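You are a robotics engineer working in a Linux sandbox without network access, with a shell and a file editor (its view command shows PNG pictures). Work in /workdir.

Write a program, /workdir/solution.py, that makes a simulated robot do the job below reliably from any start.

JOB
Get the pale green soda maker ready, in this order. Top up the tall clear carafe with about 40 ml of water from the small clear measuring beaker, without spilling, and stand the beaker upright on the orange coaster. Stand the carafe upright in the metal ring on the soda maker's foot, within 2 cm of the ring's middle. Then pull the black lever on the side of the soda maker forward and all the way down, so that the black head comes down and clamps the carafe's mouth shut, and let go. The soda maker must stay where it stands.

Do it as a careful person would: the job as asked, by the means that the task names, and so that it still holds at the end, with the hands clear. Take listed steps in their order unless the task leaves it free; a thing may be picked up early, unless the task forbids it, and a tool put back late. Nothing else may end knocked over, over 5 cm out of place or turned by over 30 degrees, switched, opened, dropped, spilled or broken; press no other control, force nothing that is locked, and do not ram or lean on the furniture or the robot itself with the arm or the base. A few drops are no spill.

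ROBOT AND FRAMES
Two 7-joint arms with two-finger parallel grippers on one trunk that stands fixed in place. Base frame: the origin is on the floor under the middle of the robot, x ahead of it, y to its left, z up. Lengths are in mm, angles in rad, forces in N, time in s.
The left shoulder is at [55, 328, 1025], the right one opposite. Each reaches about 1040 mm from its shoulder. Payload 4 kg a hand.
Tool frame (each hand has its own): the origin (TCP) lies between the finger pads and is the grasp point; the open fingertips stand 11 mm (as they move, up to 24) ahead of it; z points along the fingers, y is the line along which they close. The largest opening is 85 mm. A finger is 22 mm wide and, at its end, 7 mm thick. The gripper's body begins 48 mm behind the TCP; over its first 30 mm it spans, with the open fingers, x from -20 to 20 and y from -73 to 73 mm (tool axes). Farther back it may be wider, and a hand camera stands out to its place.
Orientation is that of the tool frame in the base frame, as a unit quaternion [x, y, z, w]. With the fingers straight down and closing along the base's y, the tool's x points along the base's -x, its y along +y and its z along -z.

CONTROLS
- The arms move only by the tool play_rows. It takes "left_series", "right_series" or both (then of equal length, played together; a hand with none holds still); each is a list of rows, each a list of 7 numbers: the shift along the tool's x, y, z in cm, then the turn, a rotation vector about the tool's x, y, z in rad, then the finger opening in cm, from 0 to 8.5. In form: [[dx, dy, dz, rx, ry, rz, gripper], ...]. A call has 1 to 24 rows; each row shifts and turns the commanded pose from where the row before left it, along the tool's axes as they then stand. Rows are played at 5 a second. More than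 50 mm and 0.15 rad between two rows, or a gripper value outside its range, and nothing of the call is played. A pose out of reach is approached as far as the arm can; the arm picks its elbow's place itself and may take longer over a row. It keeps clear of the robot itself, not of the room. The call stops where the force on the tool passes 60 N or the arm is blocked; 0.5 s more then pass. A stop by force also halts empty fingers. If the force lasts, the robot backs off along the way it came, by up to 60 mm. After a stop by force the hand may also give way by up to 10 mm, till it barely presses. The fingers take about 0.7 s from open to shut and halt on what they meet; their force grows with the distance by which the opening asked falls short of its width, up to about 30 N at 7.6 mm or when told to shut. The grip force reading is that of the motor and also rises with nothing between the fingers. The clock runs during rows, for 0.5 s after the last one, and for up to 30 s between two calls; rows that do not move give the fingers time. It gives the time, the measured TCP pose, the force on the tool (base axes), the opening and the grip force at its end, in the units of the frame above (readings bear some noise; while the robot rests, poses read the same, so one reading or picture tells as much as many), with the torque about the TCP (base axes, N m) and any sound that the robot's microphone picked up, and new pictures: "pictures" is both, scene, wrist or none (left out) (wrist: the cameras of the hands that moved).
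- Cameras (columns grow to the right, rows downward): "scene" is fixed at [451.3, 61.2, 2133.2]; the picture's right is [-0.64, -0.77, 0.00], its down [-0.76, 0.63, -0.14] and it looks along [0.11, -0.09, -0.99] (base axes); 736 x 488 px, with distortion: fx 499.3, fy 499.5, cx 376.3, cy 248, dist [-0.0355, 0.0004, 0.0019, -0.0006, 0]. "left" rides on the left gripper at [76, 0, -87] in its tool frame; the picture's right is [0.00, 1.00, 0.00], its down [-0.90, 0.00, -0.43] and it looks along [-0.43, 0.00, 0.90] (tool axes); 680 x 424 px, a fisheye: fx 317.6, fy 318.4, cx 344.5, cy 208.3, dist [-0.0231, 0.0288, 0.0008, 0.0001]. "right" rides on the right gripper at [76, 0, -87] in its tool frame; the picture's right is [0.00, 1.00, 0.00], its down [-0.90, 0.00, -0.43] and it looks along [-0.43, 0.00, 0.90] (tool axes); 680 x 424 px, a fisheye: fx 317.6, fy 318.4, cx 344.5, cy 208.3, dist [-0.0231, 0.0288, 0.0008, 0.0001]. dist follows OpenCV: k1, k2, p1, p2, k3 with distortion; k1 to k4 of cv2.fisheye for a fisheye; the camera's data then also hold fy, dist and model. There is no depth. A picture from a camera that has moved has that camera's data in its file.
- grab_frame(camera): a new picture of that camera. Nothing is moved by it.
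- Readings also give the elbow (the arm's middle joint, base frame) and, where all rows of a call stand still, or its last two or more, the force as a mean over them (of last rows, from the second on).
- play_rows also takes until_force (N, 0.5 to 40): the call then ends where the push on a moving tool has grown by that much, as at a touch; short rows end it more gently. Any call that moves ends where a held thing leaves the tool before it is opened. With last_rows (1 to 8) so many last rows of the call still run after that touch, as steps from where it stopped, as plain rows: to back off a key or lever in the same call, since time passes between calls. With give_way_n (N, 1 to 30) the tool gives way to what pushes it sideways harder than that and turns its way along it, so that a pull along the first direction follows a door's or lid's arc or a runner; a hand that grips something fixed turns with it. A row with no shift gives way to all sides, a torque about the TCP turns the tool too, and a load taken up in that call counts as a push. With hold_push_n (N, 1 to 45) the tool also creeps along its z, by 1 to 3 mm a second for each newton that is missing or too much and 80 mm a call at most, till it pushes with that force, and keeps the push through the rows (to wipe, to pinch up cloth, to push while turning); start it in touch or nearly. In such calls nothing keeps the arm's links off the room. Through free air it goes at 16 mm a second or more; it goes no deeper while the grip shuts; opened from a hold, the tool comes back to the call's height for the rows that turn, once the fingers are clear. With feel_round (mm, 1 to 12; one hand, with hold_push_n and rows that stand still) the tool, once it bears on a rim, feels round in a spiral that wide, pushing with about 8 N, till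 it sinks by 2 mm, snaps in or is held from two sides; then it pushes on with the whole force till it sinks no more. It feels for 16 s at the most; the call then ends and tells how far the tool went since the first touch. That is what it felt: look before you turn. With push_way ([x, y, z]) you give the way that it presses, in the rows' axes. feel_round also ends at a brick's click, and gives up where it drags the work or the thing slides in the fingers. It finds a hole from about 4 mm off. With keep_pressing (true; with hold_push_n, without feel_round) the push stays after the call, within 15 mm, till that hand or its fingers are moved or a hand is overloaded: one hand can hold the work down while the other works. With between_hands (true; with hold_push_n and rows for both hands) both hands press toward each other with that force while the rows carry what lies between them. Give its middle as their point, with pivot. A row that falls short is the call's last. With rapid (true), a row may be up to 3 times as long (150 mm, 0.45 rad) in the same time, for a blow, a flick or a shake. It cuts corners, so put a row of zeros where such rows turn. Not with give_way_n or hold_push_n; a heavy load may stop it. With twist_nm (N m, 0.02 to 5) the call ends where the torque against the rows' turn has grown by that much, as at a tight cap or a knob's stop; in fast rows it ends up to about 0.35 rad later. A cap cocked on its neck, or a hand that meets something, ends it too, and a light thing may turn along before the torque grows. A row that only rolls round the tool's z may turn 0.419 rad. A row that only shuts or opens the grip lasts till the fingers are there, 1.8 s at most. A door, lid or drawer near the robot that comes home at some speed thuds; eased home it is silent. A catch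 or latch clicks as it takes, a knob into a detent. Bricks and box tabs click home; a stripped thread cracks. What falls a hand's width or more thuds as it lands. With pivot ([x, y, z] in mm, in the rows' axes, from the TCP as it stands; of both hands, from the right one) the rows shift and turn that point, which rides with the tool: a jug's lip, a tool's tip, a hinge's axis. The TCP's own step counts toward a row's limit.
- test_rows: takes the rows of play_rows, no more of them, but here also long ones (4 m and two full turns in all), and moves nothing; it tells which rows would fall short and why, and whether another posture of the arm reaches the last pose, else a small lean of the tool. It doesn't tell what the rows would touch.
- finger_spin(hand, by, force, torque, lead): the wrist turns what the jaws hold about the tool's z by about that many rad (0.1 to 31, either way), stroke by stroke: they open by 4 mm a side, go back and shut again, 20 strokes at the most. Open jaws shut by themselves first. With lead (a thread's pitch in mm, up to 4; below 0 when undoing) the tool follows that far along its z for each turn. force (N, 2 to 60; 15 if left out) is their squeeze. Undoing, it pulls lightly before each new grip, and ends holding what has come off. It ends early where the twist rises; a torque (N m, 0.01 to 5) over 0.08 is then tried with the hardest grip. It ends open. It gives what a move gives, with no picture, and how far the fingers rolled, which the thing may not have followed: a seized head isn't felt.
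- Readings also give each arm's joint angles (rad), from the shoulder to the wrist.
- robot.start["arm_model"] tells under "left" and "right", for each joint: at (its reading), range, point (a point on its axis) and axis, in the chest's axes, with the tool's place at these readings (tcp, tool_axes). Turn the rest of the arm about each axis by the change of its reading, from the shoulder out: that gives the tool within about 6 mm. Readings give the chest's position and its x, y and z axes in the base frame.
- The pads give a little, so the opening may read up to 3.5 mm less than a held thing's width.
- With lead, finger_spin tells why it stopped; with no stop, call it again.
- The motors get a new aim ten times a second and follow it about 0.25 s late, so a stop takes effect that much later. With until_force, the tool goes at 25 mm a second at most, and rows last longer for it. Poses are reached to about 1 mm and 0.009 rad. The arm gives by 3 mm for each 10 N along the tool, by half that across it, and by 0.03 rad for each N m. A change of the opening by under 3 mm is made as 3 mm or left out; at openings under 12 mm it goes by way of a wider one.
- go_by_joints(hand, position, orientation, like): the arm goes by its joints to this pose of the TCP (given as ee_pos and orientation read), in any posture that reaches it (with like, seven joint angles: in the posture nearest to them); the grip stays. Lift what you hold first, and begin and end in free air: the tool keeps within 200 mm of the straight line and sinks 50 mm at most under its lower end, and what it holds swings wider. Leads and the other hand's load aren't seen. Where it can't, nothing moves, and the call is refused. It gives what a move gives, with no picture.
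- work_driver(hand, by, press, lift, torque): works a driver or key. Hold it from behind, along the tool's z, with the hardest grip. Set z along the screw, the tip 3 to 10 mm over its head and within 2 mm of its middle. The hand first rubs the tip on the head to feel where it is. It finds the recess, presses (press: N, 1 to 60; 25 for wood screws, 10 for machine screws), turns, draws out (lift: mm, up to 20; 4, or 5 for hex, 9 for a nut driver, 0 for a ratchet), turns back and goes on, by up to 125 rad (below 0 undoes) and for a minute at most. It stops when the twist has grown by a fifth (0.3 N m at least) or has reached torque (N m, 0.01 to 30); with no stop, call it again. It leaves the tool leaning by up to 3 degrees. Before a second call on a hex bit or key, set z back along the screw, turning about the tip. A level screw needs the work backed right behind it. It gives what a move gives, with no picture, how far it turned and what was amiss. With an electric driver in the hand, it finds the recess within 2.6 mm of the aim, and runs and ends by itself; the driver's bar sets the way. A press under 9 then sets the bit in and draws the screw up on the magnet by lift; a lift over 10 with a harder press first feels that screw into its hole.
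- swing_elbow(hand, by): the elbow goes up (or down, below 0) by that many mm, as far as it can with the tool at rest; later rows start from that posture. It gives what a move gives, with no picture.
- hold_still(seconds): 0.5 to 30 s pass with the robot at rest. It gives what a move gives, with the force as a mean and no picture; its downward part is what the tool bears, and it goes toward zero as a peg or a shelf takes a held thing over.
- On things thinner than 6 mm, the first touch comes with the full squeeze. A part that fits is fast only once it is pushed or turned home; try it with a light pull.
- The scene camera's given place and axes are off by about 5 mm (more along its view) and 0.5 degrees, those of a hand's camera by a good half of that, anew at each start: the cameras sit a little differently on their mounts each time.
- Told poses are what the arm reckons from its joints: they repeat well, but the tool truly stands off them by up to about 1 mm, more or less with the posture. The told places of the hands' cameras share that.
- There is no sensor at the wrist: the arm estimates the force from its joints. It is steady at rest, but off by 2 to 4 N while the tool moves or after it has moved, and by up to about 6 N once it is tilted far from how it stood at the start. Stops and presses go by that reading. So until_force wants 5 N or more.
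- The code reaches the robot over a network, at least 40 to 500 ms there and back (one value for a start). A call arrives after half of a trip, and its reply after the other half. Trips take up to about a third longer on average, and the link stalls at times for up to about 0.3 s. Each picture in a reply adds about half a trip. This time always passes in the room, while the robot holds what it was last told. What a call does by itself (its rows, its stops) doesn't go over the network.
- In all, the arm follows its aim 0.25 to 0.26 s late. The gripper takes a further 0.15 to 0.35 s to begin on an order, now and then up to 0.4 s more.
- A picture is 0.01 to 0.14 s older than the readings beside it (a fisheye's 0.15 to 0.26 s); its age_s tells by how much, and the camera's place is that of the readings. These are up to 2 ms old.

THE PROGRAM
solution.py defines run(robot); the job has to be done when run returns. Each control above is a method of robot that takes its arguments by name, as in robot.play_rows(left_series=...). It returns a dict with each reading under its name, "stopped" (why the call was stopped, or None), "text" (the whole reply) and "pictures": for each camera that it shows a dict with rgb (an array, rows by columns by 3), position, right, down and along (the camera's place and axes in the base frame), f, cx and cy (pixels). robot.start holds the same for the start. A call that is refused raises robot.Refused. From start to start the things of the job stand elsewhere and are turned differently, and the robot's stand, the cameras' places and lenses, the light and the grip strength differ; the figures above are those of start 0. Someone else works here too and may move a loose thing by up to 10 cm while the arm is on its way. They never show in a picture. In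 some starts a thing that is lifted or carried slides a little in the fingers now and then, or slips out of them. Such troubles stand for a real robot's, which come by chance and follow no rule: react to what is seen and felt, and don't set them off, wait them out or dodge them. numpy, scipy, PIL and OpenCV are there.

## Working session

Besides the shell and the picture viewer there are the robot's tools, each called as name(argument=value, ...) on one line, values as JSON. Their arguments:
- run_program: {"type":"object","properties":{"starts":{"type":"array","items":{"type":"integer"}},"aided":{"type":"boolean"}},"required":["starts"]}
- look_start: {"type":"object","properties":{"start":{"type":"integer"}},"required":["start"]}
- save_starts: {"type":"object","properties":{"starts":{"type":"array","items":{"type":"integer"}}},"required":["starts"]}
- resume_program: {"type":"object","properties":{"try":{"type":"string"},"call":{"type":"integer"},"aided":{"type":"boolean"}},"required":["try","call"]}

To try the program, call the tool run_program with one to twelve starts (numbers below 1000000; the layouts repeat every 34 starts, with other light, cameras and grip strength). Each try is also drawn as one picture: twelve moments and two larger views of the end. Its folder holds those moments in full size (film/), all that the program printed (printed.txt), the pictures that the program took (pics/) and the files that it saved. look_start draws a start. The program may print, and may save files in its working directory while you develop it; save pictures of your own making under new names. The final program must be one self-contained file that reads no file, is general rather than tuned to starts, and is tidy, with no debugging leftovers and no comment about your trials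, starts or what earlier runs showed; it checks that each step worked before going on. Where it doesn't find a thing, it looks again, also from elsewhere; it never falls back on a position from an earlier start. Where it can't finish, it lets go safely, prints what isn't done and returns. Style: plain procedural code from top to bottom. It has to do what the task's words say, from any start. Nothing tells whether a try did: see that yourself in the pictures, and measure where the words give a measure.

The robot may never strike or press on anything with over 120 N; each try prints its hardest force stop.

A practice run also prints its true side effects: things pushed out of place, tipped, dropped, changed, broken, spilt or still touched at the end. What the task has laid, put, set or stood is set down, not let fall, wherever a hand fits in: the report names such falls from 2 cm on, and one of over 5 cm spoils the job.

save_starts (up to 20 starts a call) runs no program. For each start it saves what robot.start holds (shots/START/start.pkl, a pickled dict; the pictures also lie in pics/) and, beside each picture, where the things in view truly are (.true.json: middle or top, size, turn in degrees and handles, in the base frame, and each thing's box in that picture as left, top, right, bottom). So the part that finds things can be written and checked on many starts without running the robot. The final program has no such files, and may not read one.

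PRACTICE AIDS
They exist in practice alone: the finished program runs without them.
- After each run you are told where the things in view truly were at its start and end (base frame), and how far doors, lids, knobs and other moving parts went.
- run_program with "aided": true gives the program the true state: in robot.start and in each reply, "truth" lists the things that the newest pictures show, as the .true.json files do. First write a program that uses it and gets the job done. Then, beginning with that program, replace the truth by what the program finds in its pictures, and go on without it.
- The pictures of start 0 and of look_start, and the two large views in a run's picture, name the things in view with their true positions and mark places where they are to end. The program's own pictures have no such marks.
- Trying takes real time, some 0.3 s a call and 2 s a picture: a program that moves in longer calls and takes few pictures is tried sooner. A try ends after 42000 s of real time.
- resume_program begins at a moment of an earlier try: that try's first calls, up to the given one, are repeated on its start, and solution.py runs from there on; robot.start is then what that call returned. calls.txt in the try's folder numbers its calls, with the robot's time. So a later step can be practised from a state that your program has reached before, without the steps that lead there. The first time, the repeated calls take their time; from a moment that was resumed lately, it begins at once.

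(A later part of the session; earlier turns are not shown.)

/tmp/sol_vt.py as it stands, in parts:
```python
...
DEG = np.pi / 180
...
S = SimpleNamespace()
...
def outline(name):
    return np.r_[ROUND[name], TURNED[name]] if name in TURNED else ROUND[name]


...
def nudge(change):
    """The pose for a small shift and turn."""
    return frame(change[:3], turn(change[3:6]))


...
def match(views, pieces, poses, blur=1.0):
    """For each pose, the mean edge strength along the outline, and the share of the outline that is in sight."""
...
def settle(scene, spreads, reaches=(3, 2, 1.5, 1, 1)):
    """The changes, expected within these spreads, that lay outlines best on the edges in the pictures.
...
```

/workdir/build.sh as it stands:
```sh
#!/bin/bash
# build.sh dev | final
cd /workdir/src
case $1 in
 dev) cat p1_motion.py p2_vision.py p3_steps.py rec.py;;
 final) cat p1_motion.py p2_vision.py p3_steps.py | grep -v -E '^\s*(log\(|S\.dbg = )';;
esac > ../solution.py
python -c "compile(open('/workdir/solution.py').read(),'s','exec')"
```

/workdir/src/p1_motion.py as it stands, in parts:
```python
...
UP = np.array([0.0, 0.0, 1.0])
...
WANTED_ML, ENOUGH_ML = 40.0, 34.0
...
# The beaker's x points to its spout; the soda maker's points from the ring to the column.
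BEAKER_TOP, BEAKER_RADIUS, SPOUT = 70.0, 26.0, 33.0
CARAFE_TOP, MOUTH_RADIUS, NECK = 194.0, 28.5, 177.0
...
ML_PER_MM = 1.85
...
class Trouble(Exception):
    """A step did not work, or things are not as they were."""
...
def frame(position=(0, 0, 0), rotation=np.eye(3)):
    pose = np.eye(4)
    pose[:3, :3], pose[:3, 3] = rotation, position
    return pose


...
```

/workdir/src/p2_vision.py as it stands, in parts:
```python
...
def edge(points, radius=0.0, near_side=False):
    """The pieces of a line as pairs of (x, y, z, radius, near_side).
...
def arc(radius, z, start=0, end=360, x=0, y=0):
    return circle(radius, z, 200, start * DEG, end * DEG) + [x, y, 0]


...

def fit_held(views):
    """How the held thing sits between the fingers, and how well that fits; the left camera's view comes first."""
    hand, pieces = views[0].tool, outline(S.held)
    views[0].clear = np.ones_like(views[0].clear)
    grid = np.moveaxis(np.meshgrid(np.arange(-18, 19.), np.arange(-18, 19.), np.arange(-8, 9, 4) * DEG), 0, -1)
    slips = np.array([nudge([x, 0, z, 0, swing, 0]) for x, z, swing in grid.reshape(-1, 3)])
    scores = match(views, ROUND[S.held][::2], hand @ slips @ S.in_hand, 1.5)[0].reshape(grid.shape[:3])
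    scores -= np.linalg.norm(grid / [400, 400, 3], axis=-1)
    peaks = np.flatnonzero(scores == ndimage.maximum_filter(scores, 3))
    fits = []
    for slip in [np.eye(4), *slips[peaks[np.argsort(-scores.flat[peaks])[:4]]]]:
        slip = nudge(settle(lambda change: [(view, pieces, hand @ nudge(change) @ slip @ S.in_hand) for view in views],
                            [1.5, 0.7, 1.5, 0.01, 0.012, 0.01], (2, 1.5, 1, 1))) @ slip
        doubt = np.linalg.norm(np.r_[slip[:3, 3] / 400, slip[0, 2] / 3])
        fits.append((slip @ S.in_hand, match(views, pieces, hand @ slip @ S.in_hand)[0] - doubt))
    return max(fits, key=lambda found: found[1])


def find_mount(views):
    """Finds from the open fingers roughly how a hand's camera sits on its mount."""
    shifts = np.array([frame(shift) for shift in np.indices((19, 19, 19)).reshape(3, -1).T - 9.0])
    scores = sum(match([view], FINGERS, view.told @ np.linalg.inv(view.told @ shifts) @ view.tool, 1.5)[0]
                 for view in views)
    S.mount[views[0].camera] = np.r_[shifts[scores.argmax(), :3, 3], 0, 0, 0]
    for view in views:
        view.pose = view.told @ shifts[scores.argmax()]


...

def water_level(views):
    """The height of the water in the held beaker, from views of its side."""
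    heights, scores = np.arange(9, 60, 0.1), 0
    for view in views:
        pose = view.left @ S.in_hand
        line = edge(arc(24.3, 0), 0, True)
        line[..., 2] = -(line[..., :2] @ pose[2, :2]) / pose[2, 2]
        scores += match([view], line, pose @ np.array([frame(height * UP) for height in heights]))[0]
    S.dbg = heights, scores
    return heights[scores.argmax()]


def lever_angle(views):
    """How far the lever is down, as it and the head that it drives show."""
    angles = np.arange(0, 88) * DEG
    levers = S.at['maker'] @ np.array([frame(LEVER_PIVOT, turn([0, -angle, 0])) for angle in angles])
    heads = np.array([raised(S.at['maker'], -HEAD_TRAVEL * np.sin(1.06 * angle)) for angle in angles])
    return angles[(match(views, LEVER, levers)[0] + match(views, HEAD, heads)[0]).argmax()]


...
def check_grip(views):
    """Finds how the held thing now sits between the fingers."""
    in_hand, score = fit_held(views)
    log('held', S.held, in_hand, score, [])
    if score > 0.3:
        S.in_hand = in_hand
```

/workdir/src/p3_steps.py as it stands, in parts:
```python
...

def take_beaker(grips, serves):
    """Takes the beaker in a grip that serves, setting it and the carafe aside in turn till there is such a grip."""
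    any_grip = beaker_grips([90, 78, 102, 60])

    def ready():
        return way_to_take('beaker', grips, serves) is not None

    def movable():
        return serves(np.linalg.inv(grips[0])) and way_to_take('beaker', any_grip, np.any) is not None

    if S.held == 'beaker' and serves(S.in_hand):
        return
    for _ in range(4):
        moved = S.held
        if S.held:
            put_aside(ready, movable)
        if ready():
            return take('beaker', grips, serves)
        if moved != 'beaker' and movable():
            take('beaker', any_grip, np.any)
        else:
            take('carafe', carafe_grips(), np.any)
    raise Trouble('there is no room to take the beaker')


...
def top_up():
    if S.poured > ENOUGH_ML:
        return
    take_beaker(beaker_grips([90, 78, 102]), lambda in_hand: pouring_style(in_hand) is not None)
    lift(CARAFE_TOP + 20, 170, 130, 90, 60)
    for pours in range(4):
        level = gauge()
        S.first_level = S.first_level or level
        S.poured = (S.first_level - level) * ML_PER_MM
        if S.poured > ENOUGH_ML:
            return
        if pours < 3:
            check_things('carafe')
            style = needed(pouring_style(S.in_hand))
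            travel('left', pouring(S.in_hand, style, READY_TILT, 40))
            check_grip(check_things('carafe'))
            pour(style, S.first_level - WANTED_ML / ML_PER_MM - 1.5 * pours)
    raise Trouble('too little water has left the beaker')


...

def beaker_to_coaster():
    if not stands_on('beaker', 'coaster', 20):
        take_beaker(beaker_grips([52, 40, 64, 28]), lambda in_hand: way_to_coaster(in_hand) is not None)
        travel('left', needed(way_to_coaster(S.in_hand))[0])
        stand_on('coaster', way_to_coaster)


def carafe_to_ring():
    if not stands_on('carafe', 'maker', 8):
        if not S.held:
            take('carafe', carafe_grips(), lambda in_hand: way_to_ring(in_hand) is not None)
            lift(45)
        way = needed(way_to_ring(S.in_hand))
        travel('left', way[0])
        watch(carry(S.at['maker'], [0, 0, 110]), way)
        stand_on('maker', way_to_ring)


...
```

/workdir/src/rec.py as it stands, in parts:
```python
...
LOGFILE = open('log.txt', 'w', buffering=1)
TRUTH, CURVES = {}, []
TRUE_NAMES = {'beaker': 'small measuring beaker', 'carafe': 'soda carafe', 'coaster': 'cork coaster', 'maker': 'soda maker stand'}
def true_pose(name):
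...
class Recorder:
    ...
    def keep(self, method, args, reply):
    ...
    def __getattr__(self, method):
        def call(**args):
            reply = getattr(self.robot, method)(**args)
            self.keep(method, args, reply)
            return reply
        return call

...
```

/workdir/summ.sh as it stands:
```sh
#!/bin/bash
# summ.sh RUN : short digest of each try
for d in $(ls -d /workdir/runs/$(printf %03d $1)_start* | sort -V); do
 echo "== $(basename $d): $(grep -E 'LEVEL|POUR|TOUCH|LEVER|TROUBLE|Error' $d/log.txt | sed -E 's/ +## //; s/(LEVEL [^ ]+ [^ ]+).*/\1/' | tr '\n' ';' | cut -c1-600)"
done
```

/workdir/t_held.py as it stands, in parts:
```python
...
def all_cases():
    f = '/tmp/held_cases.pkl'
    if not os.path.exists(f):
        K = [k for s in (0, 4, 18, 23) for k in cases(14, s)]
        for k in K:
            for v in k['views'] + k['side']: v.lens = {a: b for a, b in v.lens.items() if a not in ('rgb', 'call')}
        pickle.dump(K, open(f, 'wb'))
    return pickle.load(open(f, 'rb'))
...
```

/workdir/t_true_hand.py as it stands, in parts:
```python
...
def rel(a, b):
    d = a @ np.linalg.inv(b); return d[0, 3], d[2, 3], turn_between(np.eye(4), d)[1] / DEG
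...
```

View /workdir/v/a.png

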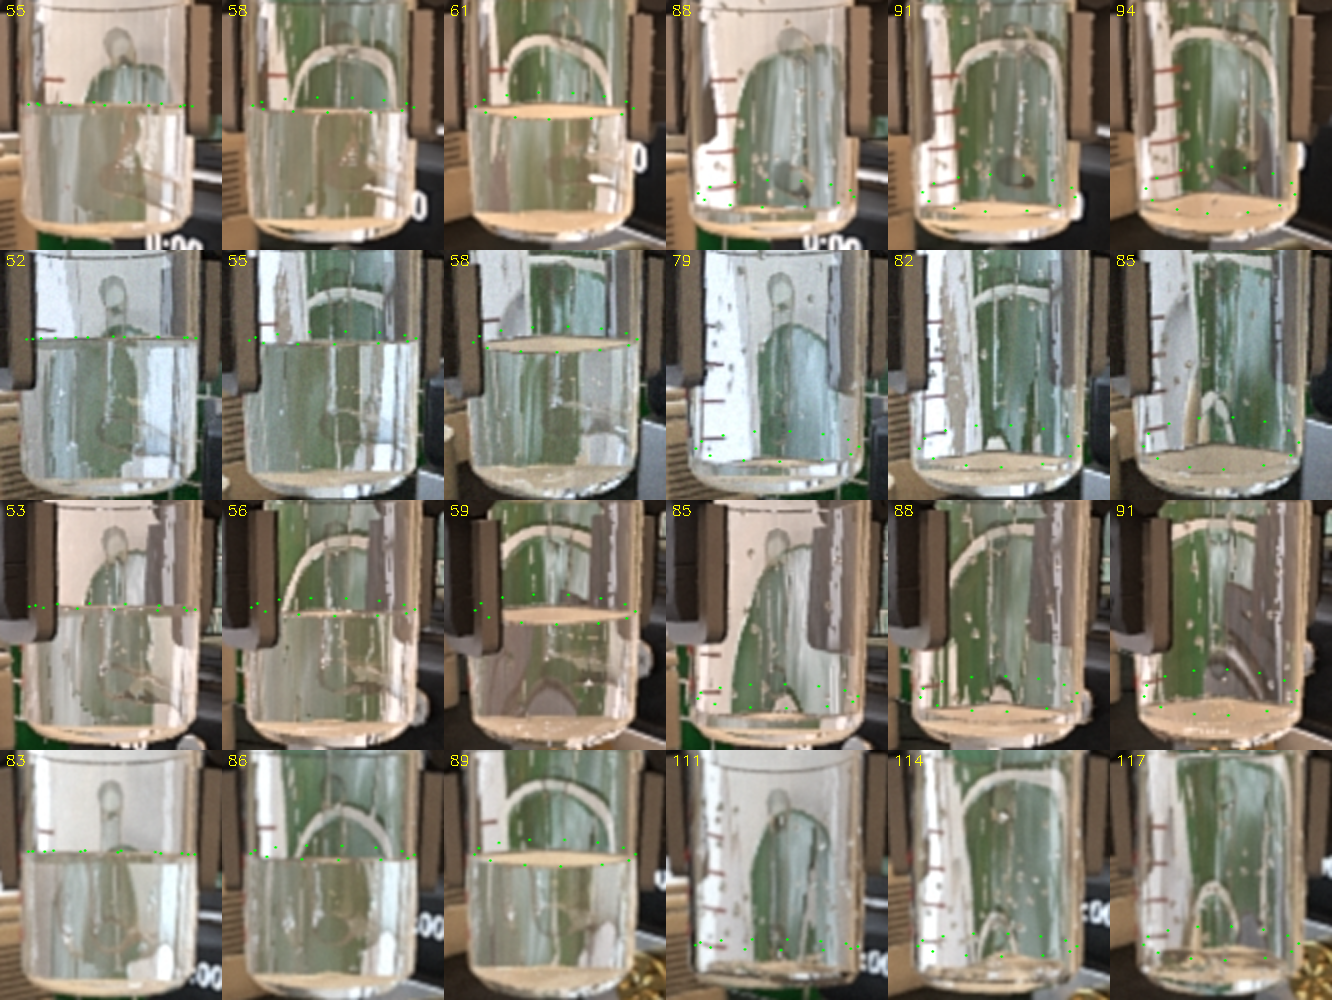

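```bash
cd /workdir && export OMP_NUM_THREADS=1 OPENBLAS_NUM_THREADS=1; ls -la /tmp/held_cases.pkl; cat > t_held2.py <<'E'
from t_held import *
def fit_a(views, swing=16, step=4, peaks_n=5, spread=0.03, per_mm=400, per_rad=3, sub=2):
    hand, pieces = views[0].tool, outline(S.held)
    grid = np.moveaxis(np.meshgrid(np.arange(-15, 16., 1.5), np.arange(-9, 19., 1.5), np.arange(-swing, swing + 1, step) * DEG), 0, -1)
    slips = np.array([nudge([x, 0, z, 0, s, 0]) for x, z, s in grid.reshape(-1, 3)])
    scores = match(views, pieces[::sub], hand @ slips @ S.in_hand, 1.5)[0].reshape(grid.shape[:3])
    scores -= np.linalg.norm(grid / [per_mm, per_mm, per_rad], axis=-1)
    peaks = np.flatnonzero(scores == ndimage.maximum_filter(scores, 3))
    fits = []
    for slip in [np.eye(4), *slips[peaks[np.argsort(-scores.flat[peaks])[:peaks_n]]]]:
        slip = nudge(settle(lambda change: [(view, pieces, hand @ nudge(change) @ slip @ S.in_hand) for view in views],
                            [1.5, 0.7, 1.5, 0.01, spread, 0.02], (2, 1.5, 1, 1))) @ slip
        doubt = np.linalg.norm(np.r_[slip[:3, 3] / per_mm, slip[0, 2] / per_rad])
        fits.append((slip @ S.in_hand, match(views, pieces, hand @ slip @ S.in_hand)[0] - doubt))
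    return max(fits, key=lambda found: found[1])
def unmask(views):
    for v in views: v.clear = np.ones_like(v.clear)
K = all_cases(); S.held = 'beaker'
mode = sys.argv[1]; F = {'old': fit_held, 'a': fit_a, 'b': lambda v: fit_a(v, step=2, spread=0.015)}[mode[:-1]]
rng = np.random.default_rng(1); E = []; t = time.time()
for j, k in enumerate(K):
    views = k['views']; unmask(views[:1] if mode[-1] == '1' else views)
    slide_ = [(0, 0, 0), (0, 3, -6), (1, 3, -10), (-4, 6, -3)][j % 4]
    S.in_hand = np.linalg.inv(nudge([slide_[0], 0, slide_[1], 0, slide_[2] * DEG, 0])) @ k['true']
    est, score = F(views); e = rel(est, k['true']); E.append([*e, score, len(views), k['stack'][1] == 'gauge'])
    if abs(e[2] + 0.8) > 2.2 or max(abs(e[0]), abs(e[1])) > 3: print(k['id'], k['stack'][1][:5], len(views), slide_, 'err x%.1f z%.1f r%.1f' % e, 'score %.2f' % score)
E = np.array(E, float)
for name, m in (('gauge', E[:, 5] == 1), ('other', E[:, 5] == 0)): print(mode, name, 'mean', E[m, :4].mean(0).round(2), 'std', E[m, :3].std(0).round(2), 'min score %.2f' % E[m, 3].min())
print('%.1fs each' % ((time.time() - t) / len(K)))
E
(python t_held2.py old1; python t_held2.py a1) > /tmp/a.txt 2>&1 & (python t_held2.py a2;  python t_held2.py b2) > /tmp/b.txt 2>&1; wait; cat /tmp/a.txt /tmp/b.txt
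```

```text
-rw-r--r-- 1 agent agent 724550027 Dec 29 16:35 /tmp/held_cases.pkl
14_0:108 check 2 (1, 3, -10) err x-3.4 z1.8 r1.2 score 0.47
14_0:152 gauge 2 (1, 3, -10) err x5.0 z-3.1 r6.0 score 0.25
14_0:208 check 2 (0, 3, -6) err x-2.6 z-0.3 r1.8 score 0.37
14_0:253 gauge 2 (0, 3, -6) err x0.6 z0.2 r5.5 score 0.35
14_23:166 gauge 2 (1, 3, -10) err x2.0 z1.9 r5.5 score 0.38
14_23:209 check 2 (0, 0, 0) err x2.4 z-3.1 r-0.8 score 0.51
14_23:214 check 2 (0, 3, -6) err x3.2 z-1.6 r-2.6 score 0.53
14_23:225 gauge 2 (1, 3, -10) err x-1.1 z1.2 r2.0 score 0.48
old1 gauge mean [0.16 0.29 0.27 0.45] std [1.21 0.97 2.08] min score 0.25
old1 other mean [-0.22  0.16 -0.44  0.54] std [1.21 0.96 0.84] min score 0.36
1.0s each
14_0:120 gauge 2 (-4, 6, -3) err x3.1 z-1.7 r1.8 score 0.39
14_0:152 gauge 2 (1, 3, -10) err x-1.3 z0.6 r-3.3 score 0.32
14_0:189 gauge 2 (-4, 6, -3) err x1.1 z0.7 r2.0 score 0.28
14_0:208 check 2 (0, 3, -6) err x-5.2 z4.6 r2.3 score 0.38
14_0:235 check 2 (-4, 6, -3) err x-2.1 z3.2 r-1.9 score 0.40
14_0:253 gauge 2 (0, 3, -6) err x0.2 z-0.4 r3.4 score 0.37
14_23:45 take_ 1 (1, 3, -10) err x-6.6 z3.1 r-6.3 score 0.43
14_23:214 check 2 (0, 3, -6) err x3.1 z-1.5 r-3.1 score 0.54
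14_23:225 gauge 2 (1, 3, -10) err x-1.1 z1.2 r1.9 score 0.48
14_23:237 check 2 (-4, 6, -3) err x2.3 z-3.2 r0.1 score 0.46
a1 gauge mean [ 0.04  0.27 -0.39  0.47] std [0.96 0.65 1.32] min score 0.28
a1 other mean [-0.36  0.37 -0.94  0.55] std [1.57 1.27 1.14] min score 0.36
0.8s each
14_0:208 check 2 (0, 3, -6) err x-2.7 z-0.1 r1.7 score 0.36
14_23:45 take_ 1 (1, 3, -10) err x-6.6 z3.1 r-6.3 score 0.43
14_23:214 check 2 (0, 3, -6) err x3.1 z-1.5 r-3.2 score 0.50
14_23:237 check 2 (-4, 6, -3) err x-1.9 z1.3 r2.0 score 0.37
a2 gauge mean [-0.37  0.71 -0.85  0.48] std [0.42 0.51 0.7 ] min score 0.33
a2 other mean [-0.36  0.27 -0.89  0.51] std [1.37 0.9  1.16] min score 0.32
0.8s each
14_0:203 check 2 (0, 0, 0) err x-3.9 z3.9 r-2.2 score 0.33
14_0:253 gauge 2 (0, 3, -6) err x-1.9 z0.2 r-3.4 score 0.35
14_23:45 take_ 1 (1, 3, -10) err x-6.5 z3.1 r-6.2 score 0.43
14_23:209 check 2 (0, 0, 0) err x-2.0 z0.6 r-3.9 score 0.42
14_23:214 check 2 (0, 3, -6) err x3.1 z-1.5 r-2.8 score 0.50
b2 gauge mean [-0.39  0.68 -0.78  0.48] std [0.49 0.51 0.9 ] min score 0.33
b2 other mean [-0.46  0.32 -0.92  0.51] std [1.4  1.02 1.12] min score 0.33
1.3s each
```

```bash
cd /workdir && python - <<'E'
def sub(path, old, new):
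    s=open(path).read(); assert s.count(old)==1, (path, old[:60], s.count(old)); open(path,'w').write(s.replace(old,new))
p1,p2,p3='src/p1_motion.py','src/p2_vision.py','src/p3_steps.py'
s=open(p2).read()
a=s.index('def fit_held('); b=s.index('def find_mount(')
s=s[:a]+'''def unmasked(views):
    """The views with the robot's parts left in, since what is held shows between them."""
    return [SimpleNamespace(**{**vars(view), 'clear': np.ones_like(view.clear)}) for view in views]


def fit_held(views):
    """How the held thing sits between the fingers, and how well that fits."""
    views, hand, pieces, shifts = unmasked(views), views[0].left, outline(S.held), np.arange(-18, 19, 1.5)
    grid = np.moveaxis(np.meshgrid(shifts, shifts, np.arange(-16, 17, 4) * DEG), 0, -1)
    slips = np.array([nudge([x, 0, z, 0, swing, 0]) for x, z, swing in grid.reshape(-1, 3)])
    scores = match(views, pieces[::2], hand @ slips @ S.in_hand, 1.5)[0].reshape(grid.shape[:3])
    scores -= np.linalg.norm(grid / [300, 300, 2.5], axis=-1)
    peaks = np.flatnonzero(scores == ndimage.maximum_filter(scores, 3))
    fits = []
    for slip in [np.eye(4), *slips[peaks[np.argsort(-scores.flat[peaks])[:5]]]]:
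        slip = nudge(settle(lambda change: [(view, pieces, hand @ nudge(change) @ slip @ S.in_hand) for view in views],
                            [1.5, 0.7, 1.5, 0.01, 0.015 * len(views), 0.015], (2, 1.5, 1, 1))) @ slip
        doubt = np.linalg.norm(np.r_[slip[:3, 3] / 300, slip[0, 2] / 2.5])
        fits.append((slip @ S.in_hand, match(views, pieces, hand @ slip @ S.in_hand)[0] - doubt))
    return max(fits, key=lambda found: found[1])


'''+s[b:]
a=s.index('def water_level('); b=s.index('def lever_angle(')
s=s[:a]+'''def water_level(views):
    """The height of the water in the held beaker, from views of its side; zero where no water shows."""
    heights, scores = np.arange(10, 62, 0.1), 0
    for view in unmasked(views):
        pose = view.left @ S.in_hand
        line = edge(arc(24.3, 0), 0, True)
        line[..., 2] = -(line[..., :2] @ pose[2, :2]) / pose[2, 2]
        scores += match([view], line, pose @ np.array([frame(height * UP) for height in heights]))[0] / len(views)
    S.dbg = heights, scores
    return heights[scores.argmax()] if scores.max() > 0.12 else 0.0


'''+s[b:]
open(p2,'w').write(s)
sub(p2,"    if score > 0.3:\n        S.in_hand","    if score > 0.25:\n        S.in_hand")
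sub(p3,'''        S.first_level = S.first_level or level
        S.poured = (S.first_level - level) * ML_PER_MM
''','''        if S.first_level is None and level < BEAKER_FLOOR + ENOUGH_ML / ML_PER_MM:
            raise Trouble('the beaker does not show enough water')
        S.first_level = S.first_level or level
        S.poured = (S.first_level - max(level, BEAKER_FLOOR)) * ML_PER_MM
''')
sub(p1,"BEAKER_TOP, BEAKER_RADIUS, SPOUT = 70.0, 26.0, 33.0","BEAKER_TOP, BEAKER_FLOOR, SPOUT = 70.0, 5.0, 33.0")
sub('src/rec.py',"            self.keep(method, args, reply)\n","            self.keep(method, args, reply)\n            if self.count > MAX_CALLS: raise RuntimeError('dev bail-out')\n")
sub('src/rec.py',"TRUTH, CURVES = {}, []\n","TRUTH, CURVES, MAX_CALLS = {}, [], 330\n")
E
grep -n 'BEAKER_RADIUS\|MOUTH_RADIUS\|COASTER_RADIUS' src/p*.py; export OMP_NUM_THREADS=1 OPENBLAS_NUM_THREADS=1; python t_held2.py old1; ./build.sh dev
```

```text
src/p1_motion.py:21:CARAFE_TOP, MOUTH_RADIUS, NECK = 194.0, 28.5, 177.0
src/p1_motion.py:22:COASTER_TOP, COASTER_RADIUS = 6.0, 48.0
14_0:208 check 2 (0, 3, -6) err x-2.7 z-0.1 r1.7 score 0.36
14_23:45 take_ 1 (1, 3, -10) err x-6.5 z3.1 r-6.2 score 0.42
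14_23:214 check 2 (0, 3, -6) err x3.1 z-1.5 r-3.2 score 0.49
14_23:237 check 2 (-4, 6, -3) err x2.3 z-3.2 r0.1 score 0.37
old1 gauge mean [-0.36  0.71 -0.83  0.47] std [0.42 0.51 0.71] min score 0.32
old1 other mean [-0.25  0.16 -0.92  0.5 ] std [1.39 1.02 1.08] min score 0.32
1.1s each
```

run_program(starts=[4], aided=true)

```text
start 4: the program ran to its end; ended at 500 s after 214 calls; force stops 0; side effects: none; picture: runs/015_start4/film.png
truly, at the start (base frame, mm): small measuring beaker middle [640.0, 170.0, 945.0], turned 180.0 degrees; soda carafe middle [571.0, 57.0, 1007.0], turned -121.0 degrees; cork coaster middle [881.0, 130.0, 913.0], turned 147.0 degrees; soda maker stand top [805.0, -60.0, 926.0], turned -90.0 degrees; soda maker clamp lever middle [820.0, -114.0, 1268.0], turned to 0.1 degrees (shut 0.0, open 85.0); strawberry middle [600.0, -388.0, 929.0], turned -154.0 degrees; strawberry middle [631.0, -347.0, 929.0], turned 86.0 degrees; blue berry dish middle [630.0, -370.0, 921.0], turned 90.0 degrees; white milk pitcher middle [620.0, -150.0, 972.0], turned -90.0 degrees; strawberry middle [654.0, -380.0, 930.0], turned -29.0 degrees; yellow pasta dish middle [665.0, 320.0, 936.0], turned 90.0 degrees; pasta die ring middle [739.0, 320.0, 1035.0], turned to 60.0 degrees (shut 0.0, open 60.0); pasta maker start button middle [751.0, 275.0, 1123.0], slid to -0.0 (shut 0.0, open 3.0); blender speed dial middle [767.0, -370.0, 995.0], turned to 0.0 degrees (shut 0.0, open 120.0)
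truly, at the end (base frame, mm): small measuring beaker middle [901.0, 119.0, 951.0], turned 180.0 degrees; soda carafe middle [803.0, -62.0, 1023.0], turned -115.0 degrees; cork coaster middle [881.0, 130.0, 913.0], turned 147.0 degrees; soda maker clamp lever middle [784.0, -115.0, 1235.0], turned to 85.0 degrees (shut 0.0, open 85.0); soda maker head middle [805.0, -61.0, 1130.0], slid to 51.9 (shut 0.0, open 53.0); soda maker gas button middle [830.0, -61.0, 1274.0], slid to -0.0 (shut 0.0, open 8.0); white milk pitcher middle [620.0, -150.0, 972.0], turned -90.0 degrees; soda maker middle [850.0, -61.0, 1086.0], turned -90.0 degrees; pasta maker start button middle [751.0, 275.0, 1123.0], slid to -0.0 (shut 0.0, open 3.0); blender lid middle [860.0, -370.0, 1272.0], turned -90.0 degrees; blender jug middle [860.0, -395.0, 1163.0], turned -90.0 degrees; pasta die ring middle [739.0, 320.0, 1035.0], turned to 60.0 degrees (shut 0.0, open 60.0); blender speed dial middle [767.0, -370.0, 995.0], turned to 0.0 degrees (shut 0.0, open 120.0); pasta maker lid middle [907.0, 320.0, 1183.0], turned to -0.0 degrees (shut 0.0, open 98.0); blue berry dish middle [630.0, -370.0, 921.0], turned 90.0 degrees; pasta maker tub middle [910.0, 320.0, 1117.0], turned -90.0 degrees
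truly, parts that move: soda maker clamp lever turns from 0 (shut) to 85 (open) degrees: 0.1 at the start, 0.1 to 85 on the way, 85 at the end; pasta die ring turns from 0 (shut) to 60 (open) degrees: 60 at the start, 60 to 60 on the way, 60 at the end; pasta maker start button slides from 0 (shut) to 3 (open) mm: -0 at the start, -0 to -0 on the way, -0 at the end; blender speed dial turns from 0 (shut) to 120 (open) degrees: 0 at the start, 0 to 0 on the way, 0 at the end; soda maker head slides from 0 (shut) to 53 (open) mm: 0.2 at the start, 0.2 to 51.9 on the way, 51.9 at the end; soda maker gas button slides from 0 (shut) to 8 (open) mm: -0 at the start, -0 to -0 on the way, -0 at the end; pasta maker lid turns from 0 (shut) to 98 (open) degrees: -0 at the start, -0 to -0 on the way, -0 at the end; cutlery top drawer slides from 0 (shut) to 445 (open) mm: 0 at the start, 0 to 0 on the way, 0 at the end
Looking again, because the beaker has been moved
Done: about 37 ml added, beaker on the coaster, carafe clamped in the ring.
```

View /workdir/runs/015_start4/film.png

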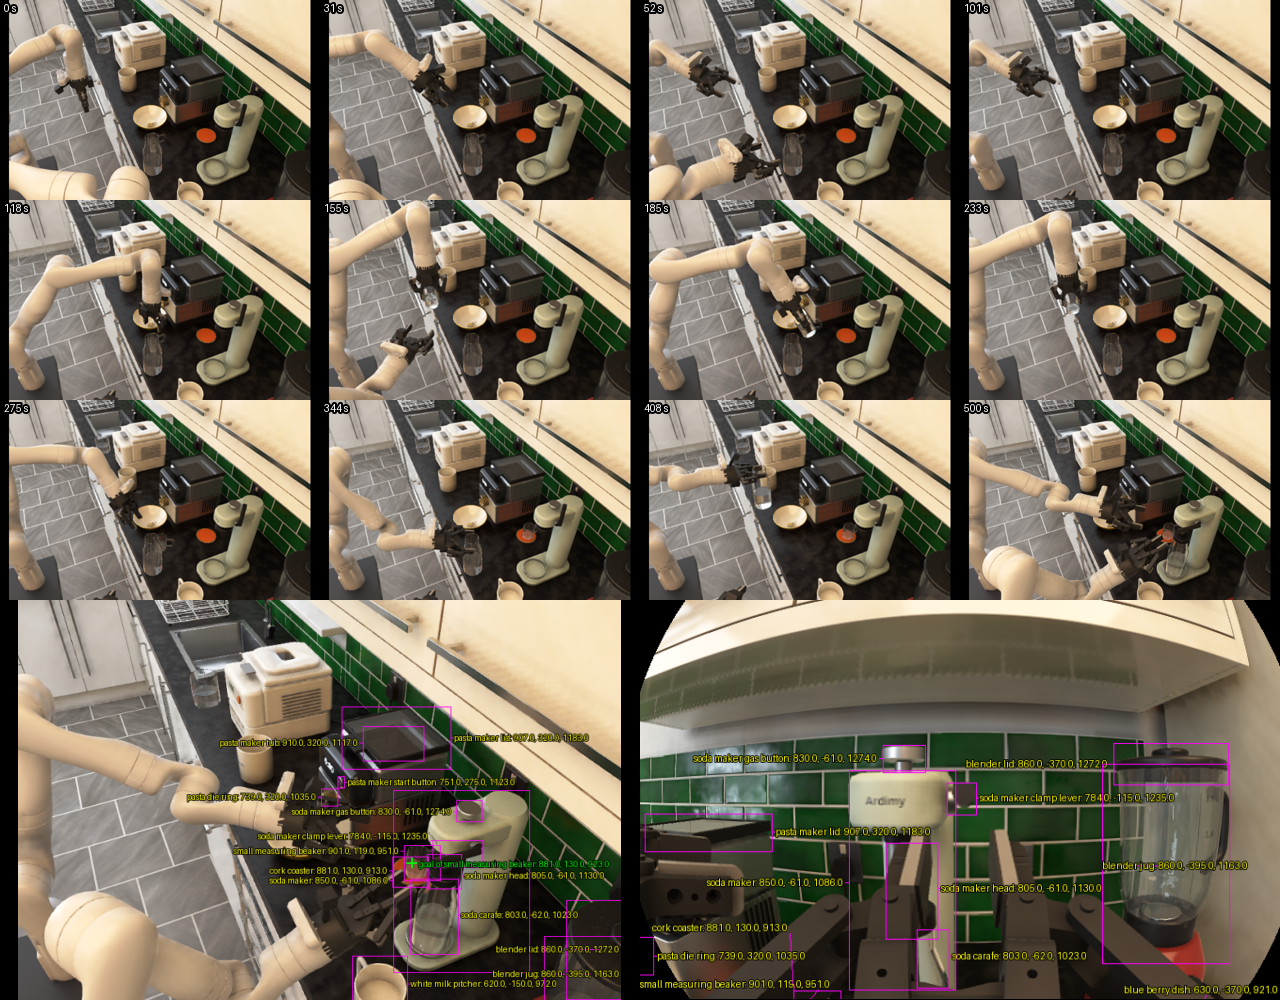

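```bash
cd /workdir; cp -r src src_ok15; ./summ.sh 15; grep -v -E 'look (left|right)|## check (maker|coaster|carafe) ' runs/015_start4/log.txt | sed -n '68,200p' | sed -E 's/q\[[^]]*\] //; s/beaker_to_coaster/b2c/; s/carafe_to_ring/c2r/; s/take_beaker/tb/' | cut -c1-150
```

```text
== 015_start4: LEVEL 41.7(0.63) 10.0(-0.02);POUR 20.1 66.9;LEVEL 21.8(0.65) 24.5(0.23);TOUCH 0.2;TROUBLE the beaker has been moved;TOUCH -1.5;LEVER 2.0;LEVER 86.0;
   ## held beaker [650, 150, 1005] score 0.55 err [0.0, 0.0, 0.2] yaw 4 slip [0.9, -0.6, -0.5] [0.1, 0.0, 0.4] 
96 t252.5 b2c>tb>put_aside>slide>play  l [648.1, 150.9, 984.4] F[0.7, 0.6, 2.7] gap 49.6
97 t254.1 b2c>tb>put_aside>lower>slide>play  l [648.1, 151.0, 970.8] F[-0.7, -0.3, 1.2] gap 49.6
98 t256.5 b2c>tb>put_aside>lower>slide>play  l [648.1, 151.0, 959.7] F[0.6, 1.4, 1.9] gap 49.6
   STOP stopped in row 7 (left hand): the force on the tool changed by as much as was asked; the commanded pose now li
99 t258.4 b2c>tb>put_aside>let_go>set_fingers>play  l [648.1, 151.0, 959.8] F[0.8, 1.4, 1.8] gap 70.8
100 t260.9 b2c>tb>put_aside>let_go>slide>play  l [647.7, 150.6, 1054.1] F[1.1, 0.4, 0.9] gap 70.8
   ## check beaker* [651, 151, 910] score 0.47 err [0.7, 0.0, 0.0] yaw -11  
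104 t265.5 b2c>tb>take>set_fingers>play  l [647.7, 150.6, 1054.4] F[1.0, 0.4, 1.4] gap 70.8
105 t269.0 b2c>tb>take>travel>hop  l [555.1, 193.7, 1085.6] F[0.4, 0.6, 1.5] gap 70.8
106 t271.4 b2c>tb>take>travel>hop  l [525.4, 171.3, 1076.8] F[0.7, 0.8, 1.9] gap 70.8
107 t272.9 b2c>tb>take>travel>hop  l [530.7, 177.2, 1091.6] F[0.8, 0.2, 1.3] gap 70.8
108 t275.1 b2c>tb>take>travel>hop  l [550.7, 182.1, 1095.2] F[-0.2, -0.1, 2.2] gap 70.8
109 t277.0 b2c>tb>take>travel>hop  l [630.3, 167.2, 1044.3] F[0.5, -0.4, 1.6] gap 70.8
110 t278.3 b2c>tb>take>set_fingers>play  l [631.1, 167.0, 1045.2] F[0.4, 0.3, 0.8] gap 70.8
   ## check beaker* [650, 152, 910] score 0.43 err [0.4, 1.2, 0.0] yaw -0  
114 t282.8 b2c>tb>take>slide>play  l [627.7, 163.6, 1037.5] F[1.5, 0.6, 2.5] gap 70.8
115 t286.9 b2c>tb>take>slide>play  l [650.0, 152.3, 958.5] F[0.8, 1.0, 4.5] gap 70.8
116 t289.3 b2c>tb>take>set_fingers>play  l [649.7, 152.1, 959.3] F[0.8, 0.9, 4.5] gap 49.6
117 t291.0 b2c>tb>take>slide>play  l [649.9, 151.6, 984.2] F[1.4, -1.3, 1.0] gap 49.6
   ## held beaker [651, 152, 935] score 0.49 err [-0.4, 0.7, -0.3] yaw -0 slip [0.3, -0.2, 0.2] [-0.1, -0.2, 0.3] 
120 t297.2 b2c>travel>hop  l [745.3, 95.0, 992.6] F[0.5, 2.0, 1.9] gap 49.1
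121 t301.0 b2c>travel>hop  l [828.7, 103.7, 1039.0] F[0.2, -0.5, 1.1] gap 49.1
   ## check coaster* [881, 130, 910] score 1.14 err [0.3, 0.0, 0.0] yaw 0  
   ## held beaker [826, 102, 985] score 0.57 err [-1.2, -0.4, 0.6] yaw -0 slip [-6.1, 0.9, 2.8] [0.2, -0.1, 0.1] 
125 t307.4 b2c>stand_on>slide>play  l [884.2, 120.1, 996.7] F[0.6, 1.0, 1.7] gap 49.1
   ## check coaster* [881, 130, 910] score 0.61 err [-0.5, -0.1, 0.0] yaw 0  
   ## held beaker [882, 119, 942] score 0.65 err [-0.3, -0.9, 0.8] yaw 0 slip [0.0, 0.1, -0.1] [-0.4, 0.7, -0.3] 
129 t312.5 b2c>stand_on>slide>play  l [883.5, 119.9, 996.5] F[1.8, 0.8, 1.8] gap 49.1
130 t314.0 b2c>stand_on>lower>slide>play  l [883.5, 119.8, 982.8] F[1.6, 0.2, 2.3] gap 49.1
131 t316.5 b2c>stand_on>lower>slide>play  l [883.1, 119.8, 971.1] F[-0.6, 0.2, 3.4] gap 49.1
   STOP stopped in row 8 (left hand): the force on the tool changed by as much as was asked; the commanded pose now li
   ## TOUCH 0.2
132 t318.2 b2c>stand_on>let_go>set_fingers>play  l [883.1, 119.8, 971.1] F[-0.3, -0.1, 2.9] gap 70.4
133 t320.7 b2c>stand_on>let_go>slide>play  l [856.6, 119.4, 1056.7] F[0.6, 2.3, 3.4] gap 70.4
   ## check beaker* [881, 119, 916] score 0.67 err [-0.3, 0.3, 0.0] yaw 0  
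137 t324.9 c2r>take>set_fingers>play  l [856.9, 119.6, 1056.4] F[1.0, 2.0, 3.3] gap 70.4
138 t328.4 c2r>take>travel>hop  l [711.1, 22.7, 1169.1] F[1.1, 0.6, 1.7] gap 70.4
139 t331.2 c2r>take>travel>hop  l [620.3, -25.9, 1172.0] F[2.2, 1.5, 3.0] gap 70.4
140 t334.5 c2r>take>travel>hop  l [532.7, 71.1, 1145.7] F[3.4, 1.4, 3.7] gap 70.4
141 t336.2 c2r>take>set_fingers>play  l [532.9, 71.0, 1145.6] F[3.3, 1.4, 3.7] gap 85.3
   ## check carafe* [571, 57, 910] score 0.73 err [-0.1, 0.2, 0.0] yaw 0  
   ## check beaker [883, 120, 916] score 0.62 err [2.0, 1.0, 0.0] yaw 2  
145 t340.1 c2r>take>slide>play  l [531.8, 71.4, 1137.9] F[2.4, 1.2, 3.4] gap 85.3
146 t343.6 c2r>take>slide>play  l [570.7, 57.3, 1086.1] F[1.3, 1.3, 2.7] gap 85.3
147 t346.1 c2r>take>set_fingers>play  l [570.5, 57.5, 1086.8] F[2.2, 0.8, 2.5] gap 54.7
148 t347.8 c2r>take>slide>play  l [570.9, 57.7, 1111.2] F[2.4, 1.8, -2.8] gap 54.7
   ## held carafe [574, 54, 932] score 0.67 err [1.7, -1.6, -0.9] yaw 0 slip [-1.6, 0.7, 1.9] [-0.0, 0.8, -0.5] 
151 t351.9 c2r>lift>slide>play  l [570.5, 57.1, 1134.3] F[0.7, 1.7, -2.5] gap 54.7
152 t354.4 c2r>travel>hop  l [683.1, -26.4, 1136.6] F[1.7, 2.0, -2.5] gap 54.0
153 t355.6 c2r>watch>travel>hop  r [396.5, -227.8, 1235.9] F[-1.0, 0.5, 5.2] gap 85.3
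   ## check maker* [805, -60, 910] score 0.63 err [0.3, 0.3, 0.0] yaw -0  
   ## search coaster [841, 215, 910] score 0.00 err [-40.2, 84.9, 0.0] yaw 0  0.00 0.00 0.00 0.00
   ## check beaker [882, 120, 916] score 0.45 err [0.3, 0.7, 0.0] yaw -128  
   ## held carafe [684, -28, 957] score 0.69 err [0.7, -0.6, -1.5] yaw 0 slip [-0.5, 0.2, -0.8] [0.0, 0.2, 0.0] 
157 t364.3 c2r>stand_on>slide>play  l [805.5, -58.1, 1131.3] F[1.6, 1.0, -0.6] gap 54.0
   ## check maker* [804, -60, 910] score 0.43 err [-0.6, -0.0, 0.0] yaw 2  
   ## search maker* [804, -60, 910] score 0.43 err [-0.6, -0.0, 0.0] yaw 2  0.43 0.23 0.21 0.21
   ## check beaker [882, 120, 916] score 0.23 err [0.3, 0.7, 0.0] yaw -114  
   ## search beaker [875, -6, 910] score 0.41 err [-6.3, -124.7, -6.0] yaw -172  0.41 0.36 0.31 0.26
   ## TROUBLE the beaker has been moved
161 t371.1 back_off>slide>play  l [690.2, -29.3, 1150.6] F[2.3, 2.2, -1.1] gap 54.0
162 t374.2 back_off>travel>hop  l [636.1, 175.1, 1286.1] F[0.8, 1.3, -1.3] gap 54.0
163 t377.5 back_off>travel>hop  l [539.7, 330.5, 1249.4] F[2.4, 2.3, 0.1] gap 54.0
164 t383.9 survey>hop>hop  r [291.7, -285.9, 1016.1] F[-1.8, -0.8, 0.5] gap 85.3
165 t390.2 survey>hop>hop  r [425.2, -32.6, 1197.5] F[0.0, -0.9, 0.8] gap 85.3
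168 t397.0 survey>hop  r [502.2, -64.6, 1224.5] F[-0.4, -0.9, 0.0] gap 85.3
171 t403.4 survey>hop>hop  r [391.1, -192.0, 1145.6] F[0.0, 1.1, 2.7] gap 85.3
172 t407.8 survey>hop>hop  r [374.3, -207.3, 1236.3] F[-1.0, 2.3, 1.0] gap 85.3
   ## survey maker [805, -60, 910] score 1.14 err [-0.3, -0.1, 0.0] yaw -0  1.14 0.34 0.28 0.21
   ## survey coaster [881, 130, 910] score 1.28 err [-0.1, -0.1, 0.0] yaw 0  1.28 0.00 0.00 0.00
   ## survey beaker [884, 120, 916] score 0.62 err [2.5, 1.5, 0.0] yaw -1  0.62 0.30 0.28 0.25
175 t419.6 c2r>travel>hop  l [632.9, 171.3, 1280.4] F[2.2, 2.1, -2.0] gap 54.0
176 t421.9 c2r>travel>hop  l [683.1, -27.1, 1137.2] F[1.2, 0.3, -1.4] gap 54.0
177 t423.6 c2r>watch>travel>hop  r [396.9, -227.4, 1235.8] F[-2.8, 2.1, 3.1] gap 85.3
   ## check maker* [805, -60, 910] score 0.62 err [-0.3, 0.4, 0.0] yaw -0  
   ## search coaster [871, 215, 910] score 0.40 err [-10.1, 85.0, 0.0] yaw 0  0.40 0.00 0.00 0.00
   ## held carafe [685, -27, 958] score 0.71 err [0.8, -0.1, -1.3] yaw 0 slip [-0.4, -0.4, 0.5] [-0.0, 0.1, -0.2] 
181 t431.8 c2r>stand_on>slide>play  l [803.2, -58.6, 1131.8] F[2.1, 1.7, -1.0] gap 54.0
   ## check maker* [804, -60, 910] score 0.42 err [-0.7, 0.2, 0.0] yaw 1  
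   ## search maker* [804, -60, 910] score 0.42 err [-0.7, 0.2, 0.0] yaw 1  0.42 0.25 0.25 0.23
   ## held carafe [807, -59, 952] score 0.51 err [3.9, 0.1, -2.3] yaw 0 slip [0.1, -0.2, 0.6] [0.0, 0.6, 0.4] 
185 t438.4 c2r>stand_on>slide>play  l [801.8, -59.8, 1132.0] F[2.1, 1.2, -1.4] gap 54.0
186 t439.9 c2r>stand_on>lower>slide>play  l [802.0, -58.6, 1116.9] F[2.4, 2.7, -1.6] gap 54.0
187 t442.5 c2r>stand_on>lower>slide>play  l [802.1, -59.4, 1104.2] F[0.9, 1.0, 1.7] gap 54.0
   STOP stopped in row 8 (left hand): the force on the tool changed by as much as was asked; the commanded pose now li
   ## TOUCH -1.5
188 t444.4 c2r>stand_on>let_go>set_fingers>play  l [802.1, -59.5, 1104.1] F[1.9, 1.2, 4.7] gap 85.3
189 t447.5 c2r>stand_on>let_go>slide>play  l [762.2, -49.6, 1163.4] F[1.5, 1.7, 3.5] gap 85.3
   ## check carafe* [801, -61, 926] score 0.78 err [-0.3, 0.2, 0.0] yaw 0  
193 t452.7 clamp>travel>hop  l [705.4, -23.5, 1196.2] F[0.8, 1.5, 2.3] gap 85.3
194 t455.1 clamp>travel>hop  l [701.9, 4.3, 1179.7] F[1.6, 0.7, 3.2] gap 85.3
195 t457.6 clamp>travel>hop  l [673.5, 26.1, 1200.5] F[1.4, 0.3, 2.9] gap 85.3
   ## LEVER 2.0
198 t461.5 clamp>set_fingers>play  r [396.5, -227.1, 1236.0] F[-2.3, 1.1, 2.7] gap 36.4
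199 t466.9 clamp>travel>hop  r [394.2, -195.1, 1168.8] F[-2.4, 1.6, 1.4] gap 36.4
200 t470.6 clamp>travel>hop  r [579.5, -230.8, 1206.6] F[0.4, -1.3, 0.9] gap 36.4
201 t473.2 clamp>travel>hop  r [747.3, -116.6, 1331.1] F[2.0, 0.2, -0.7] gap 36.4
   ## check maker* [805, -60, 910] score 0.78 err [-0.4, 0.5, 0.0] yaw -0  
   ## search coaster [886, 130, 910] score 0.32 err [4.9, 0.4, 0.0] yaw 0  0.32 0.00 0.00 0.00
205 t479.8 clamp>slide>play  r [813.1, -115.6, 1310.3] F[0.7, -2.1, 1.0] gap 36.4
206 t481.9 clamp>set_fingers>play  r [812.5, -116.3, 1310.3] F[0.5, -3.9, 0.4] gap 13.6
207 t488.1 clamp>play  r [751.4, -116.4, 1275.1] F[7.5, 0.9, 10.1] gap 13.6
208 t490.6 clamp>play  r [742.2, -118.4, 1269.8] F[14.3, 1.5, 28.6] gap 13.6
209 t492.6 clamp>play  r [737.7, -116.4, 1240.0] F[-0.3, -1.2, 4.4] gap 14.0
   STOP stopped in row 1 (right hand): the force on the tool changed by as much as was asked; the commanded pose now l
210 t494.8 clamp>set_fingers>play  r [737.7, -116.4, 1239.9] F[3.0, 0.7, 3.3] gap 26.0
211 t497.2 clamp>slide>play  r [666.8, -114.7, 1206.9] F[3.0, 1.0, 2.9] gap 26.0
   ## check maker* [804, -59, 910] score 0.62 err [-0.6, 2.0, 0.0] yaw -1  
   ## search coaster [886, 130, 910] score 0.32 err [4.9, 0.3, 0.0] yaw 0  0.32 0.00 0.00 0.00
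   ## LEVER 86.0
```

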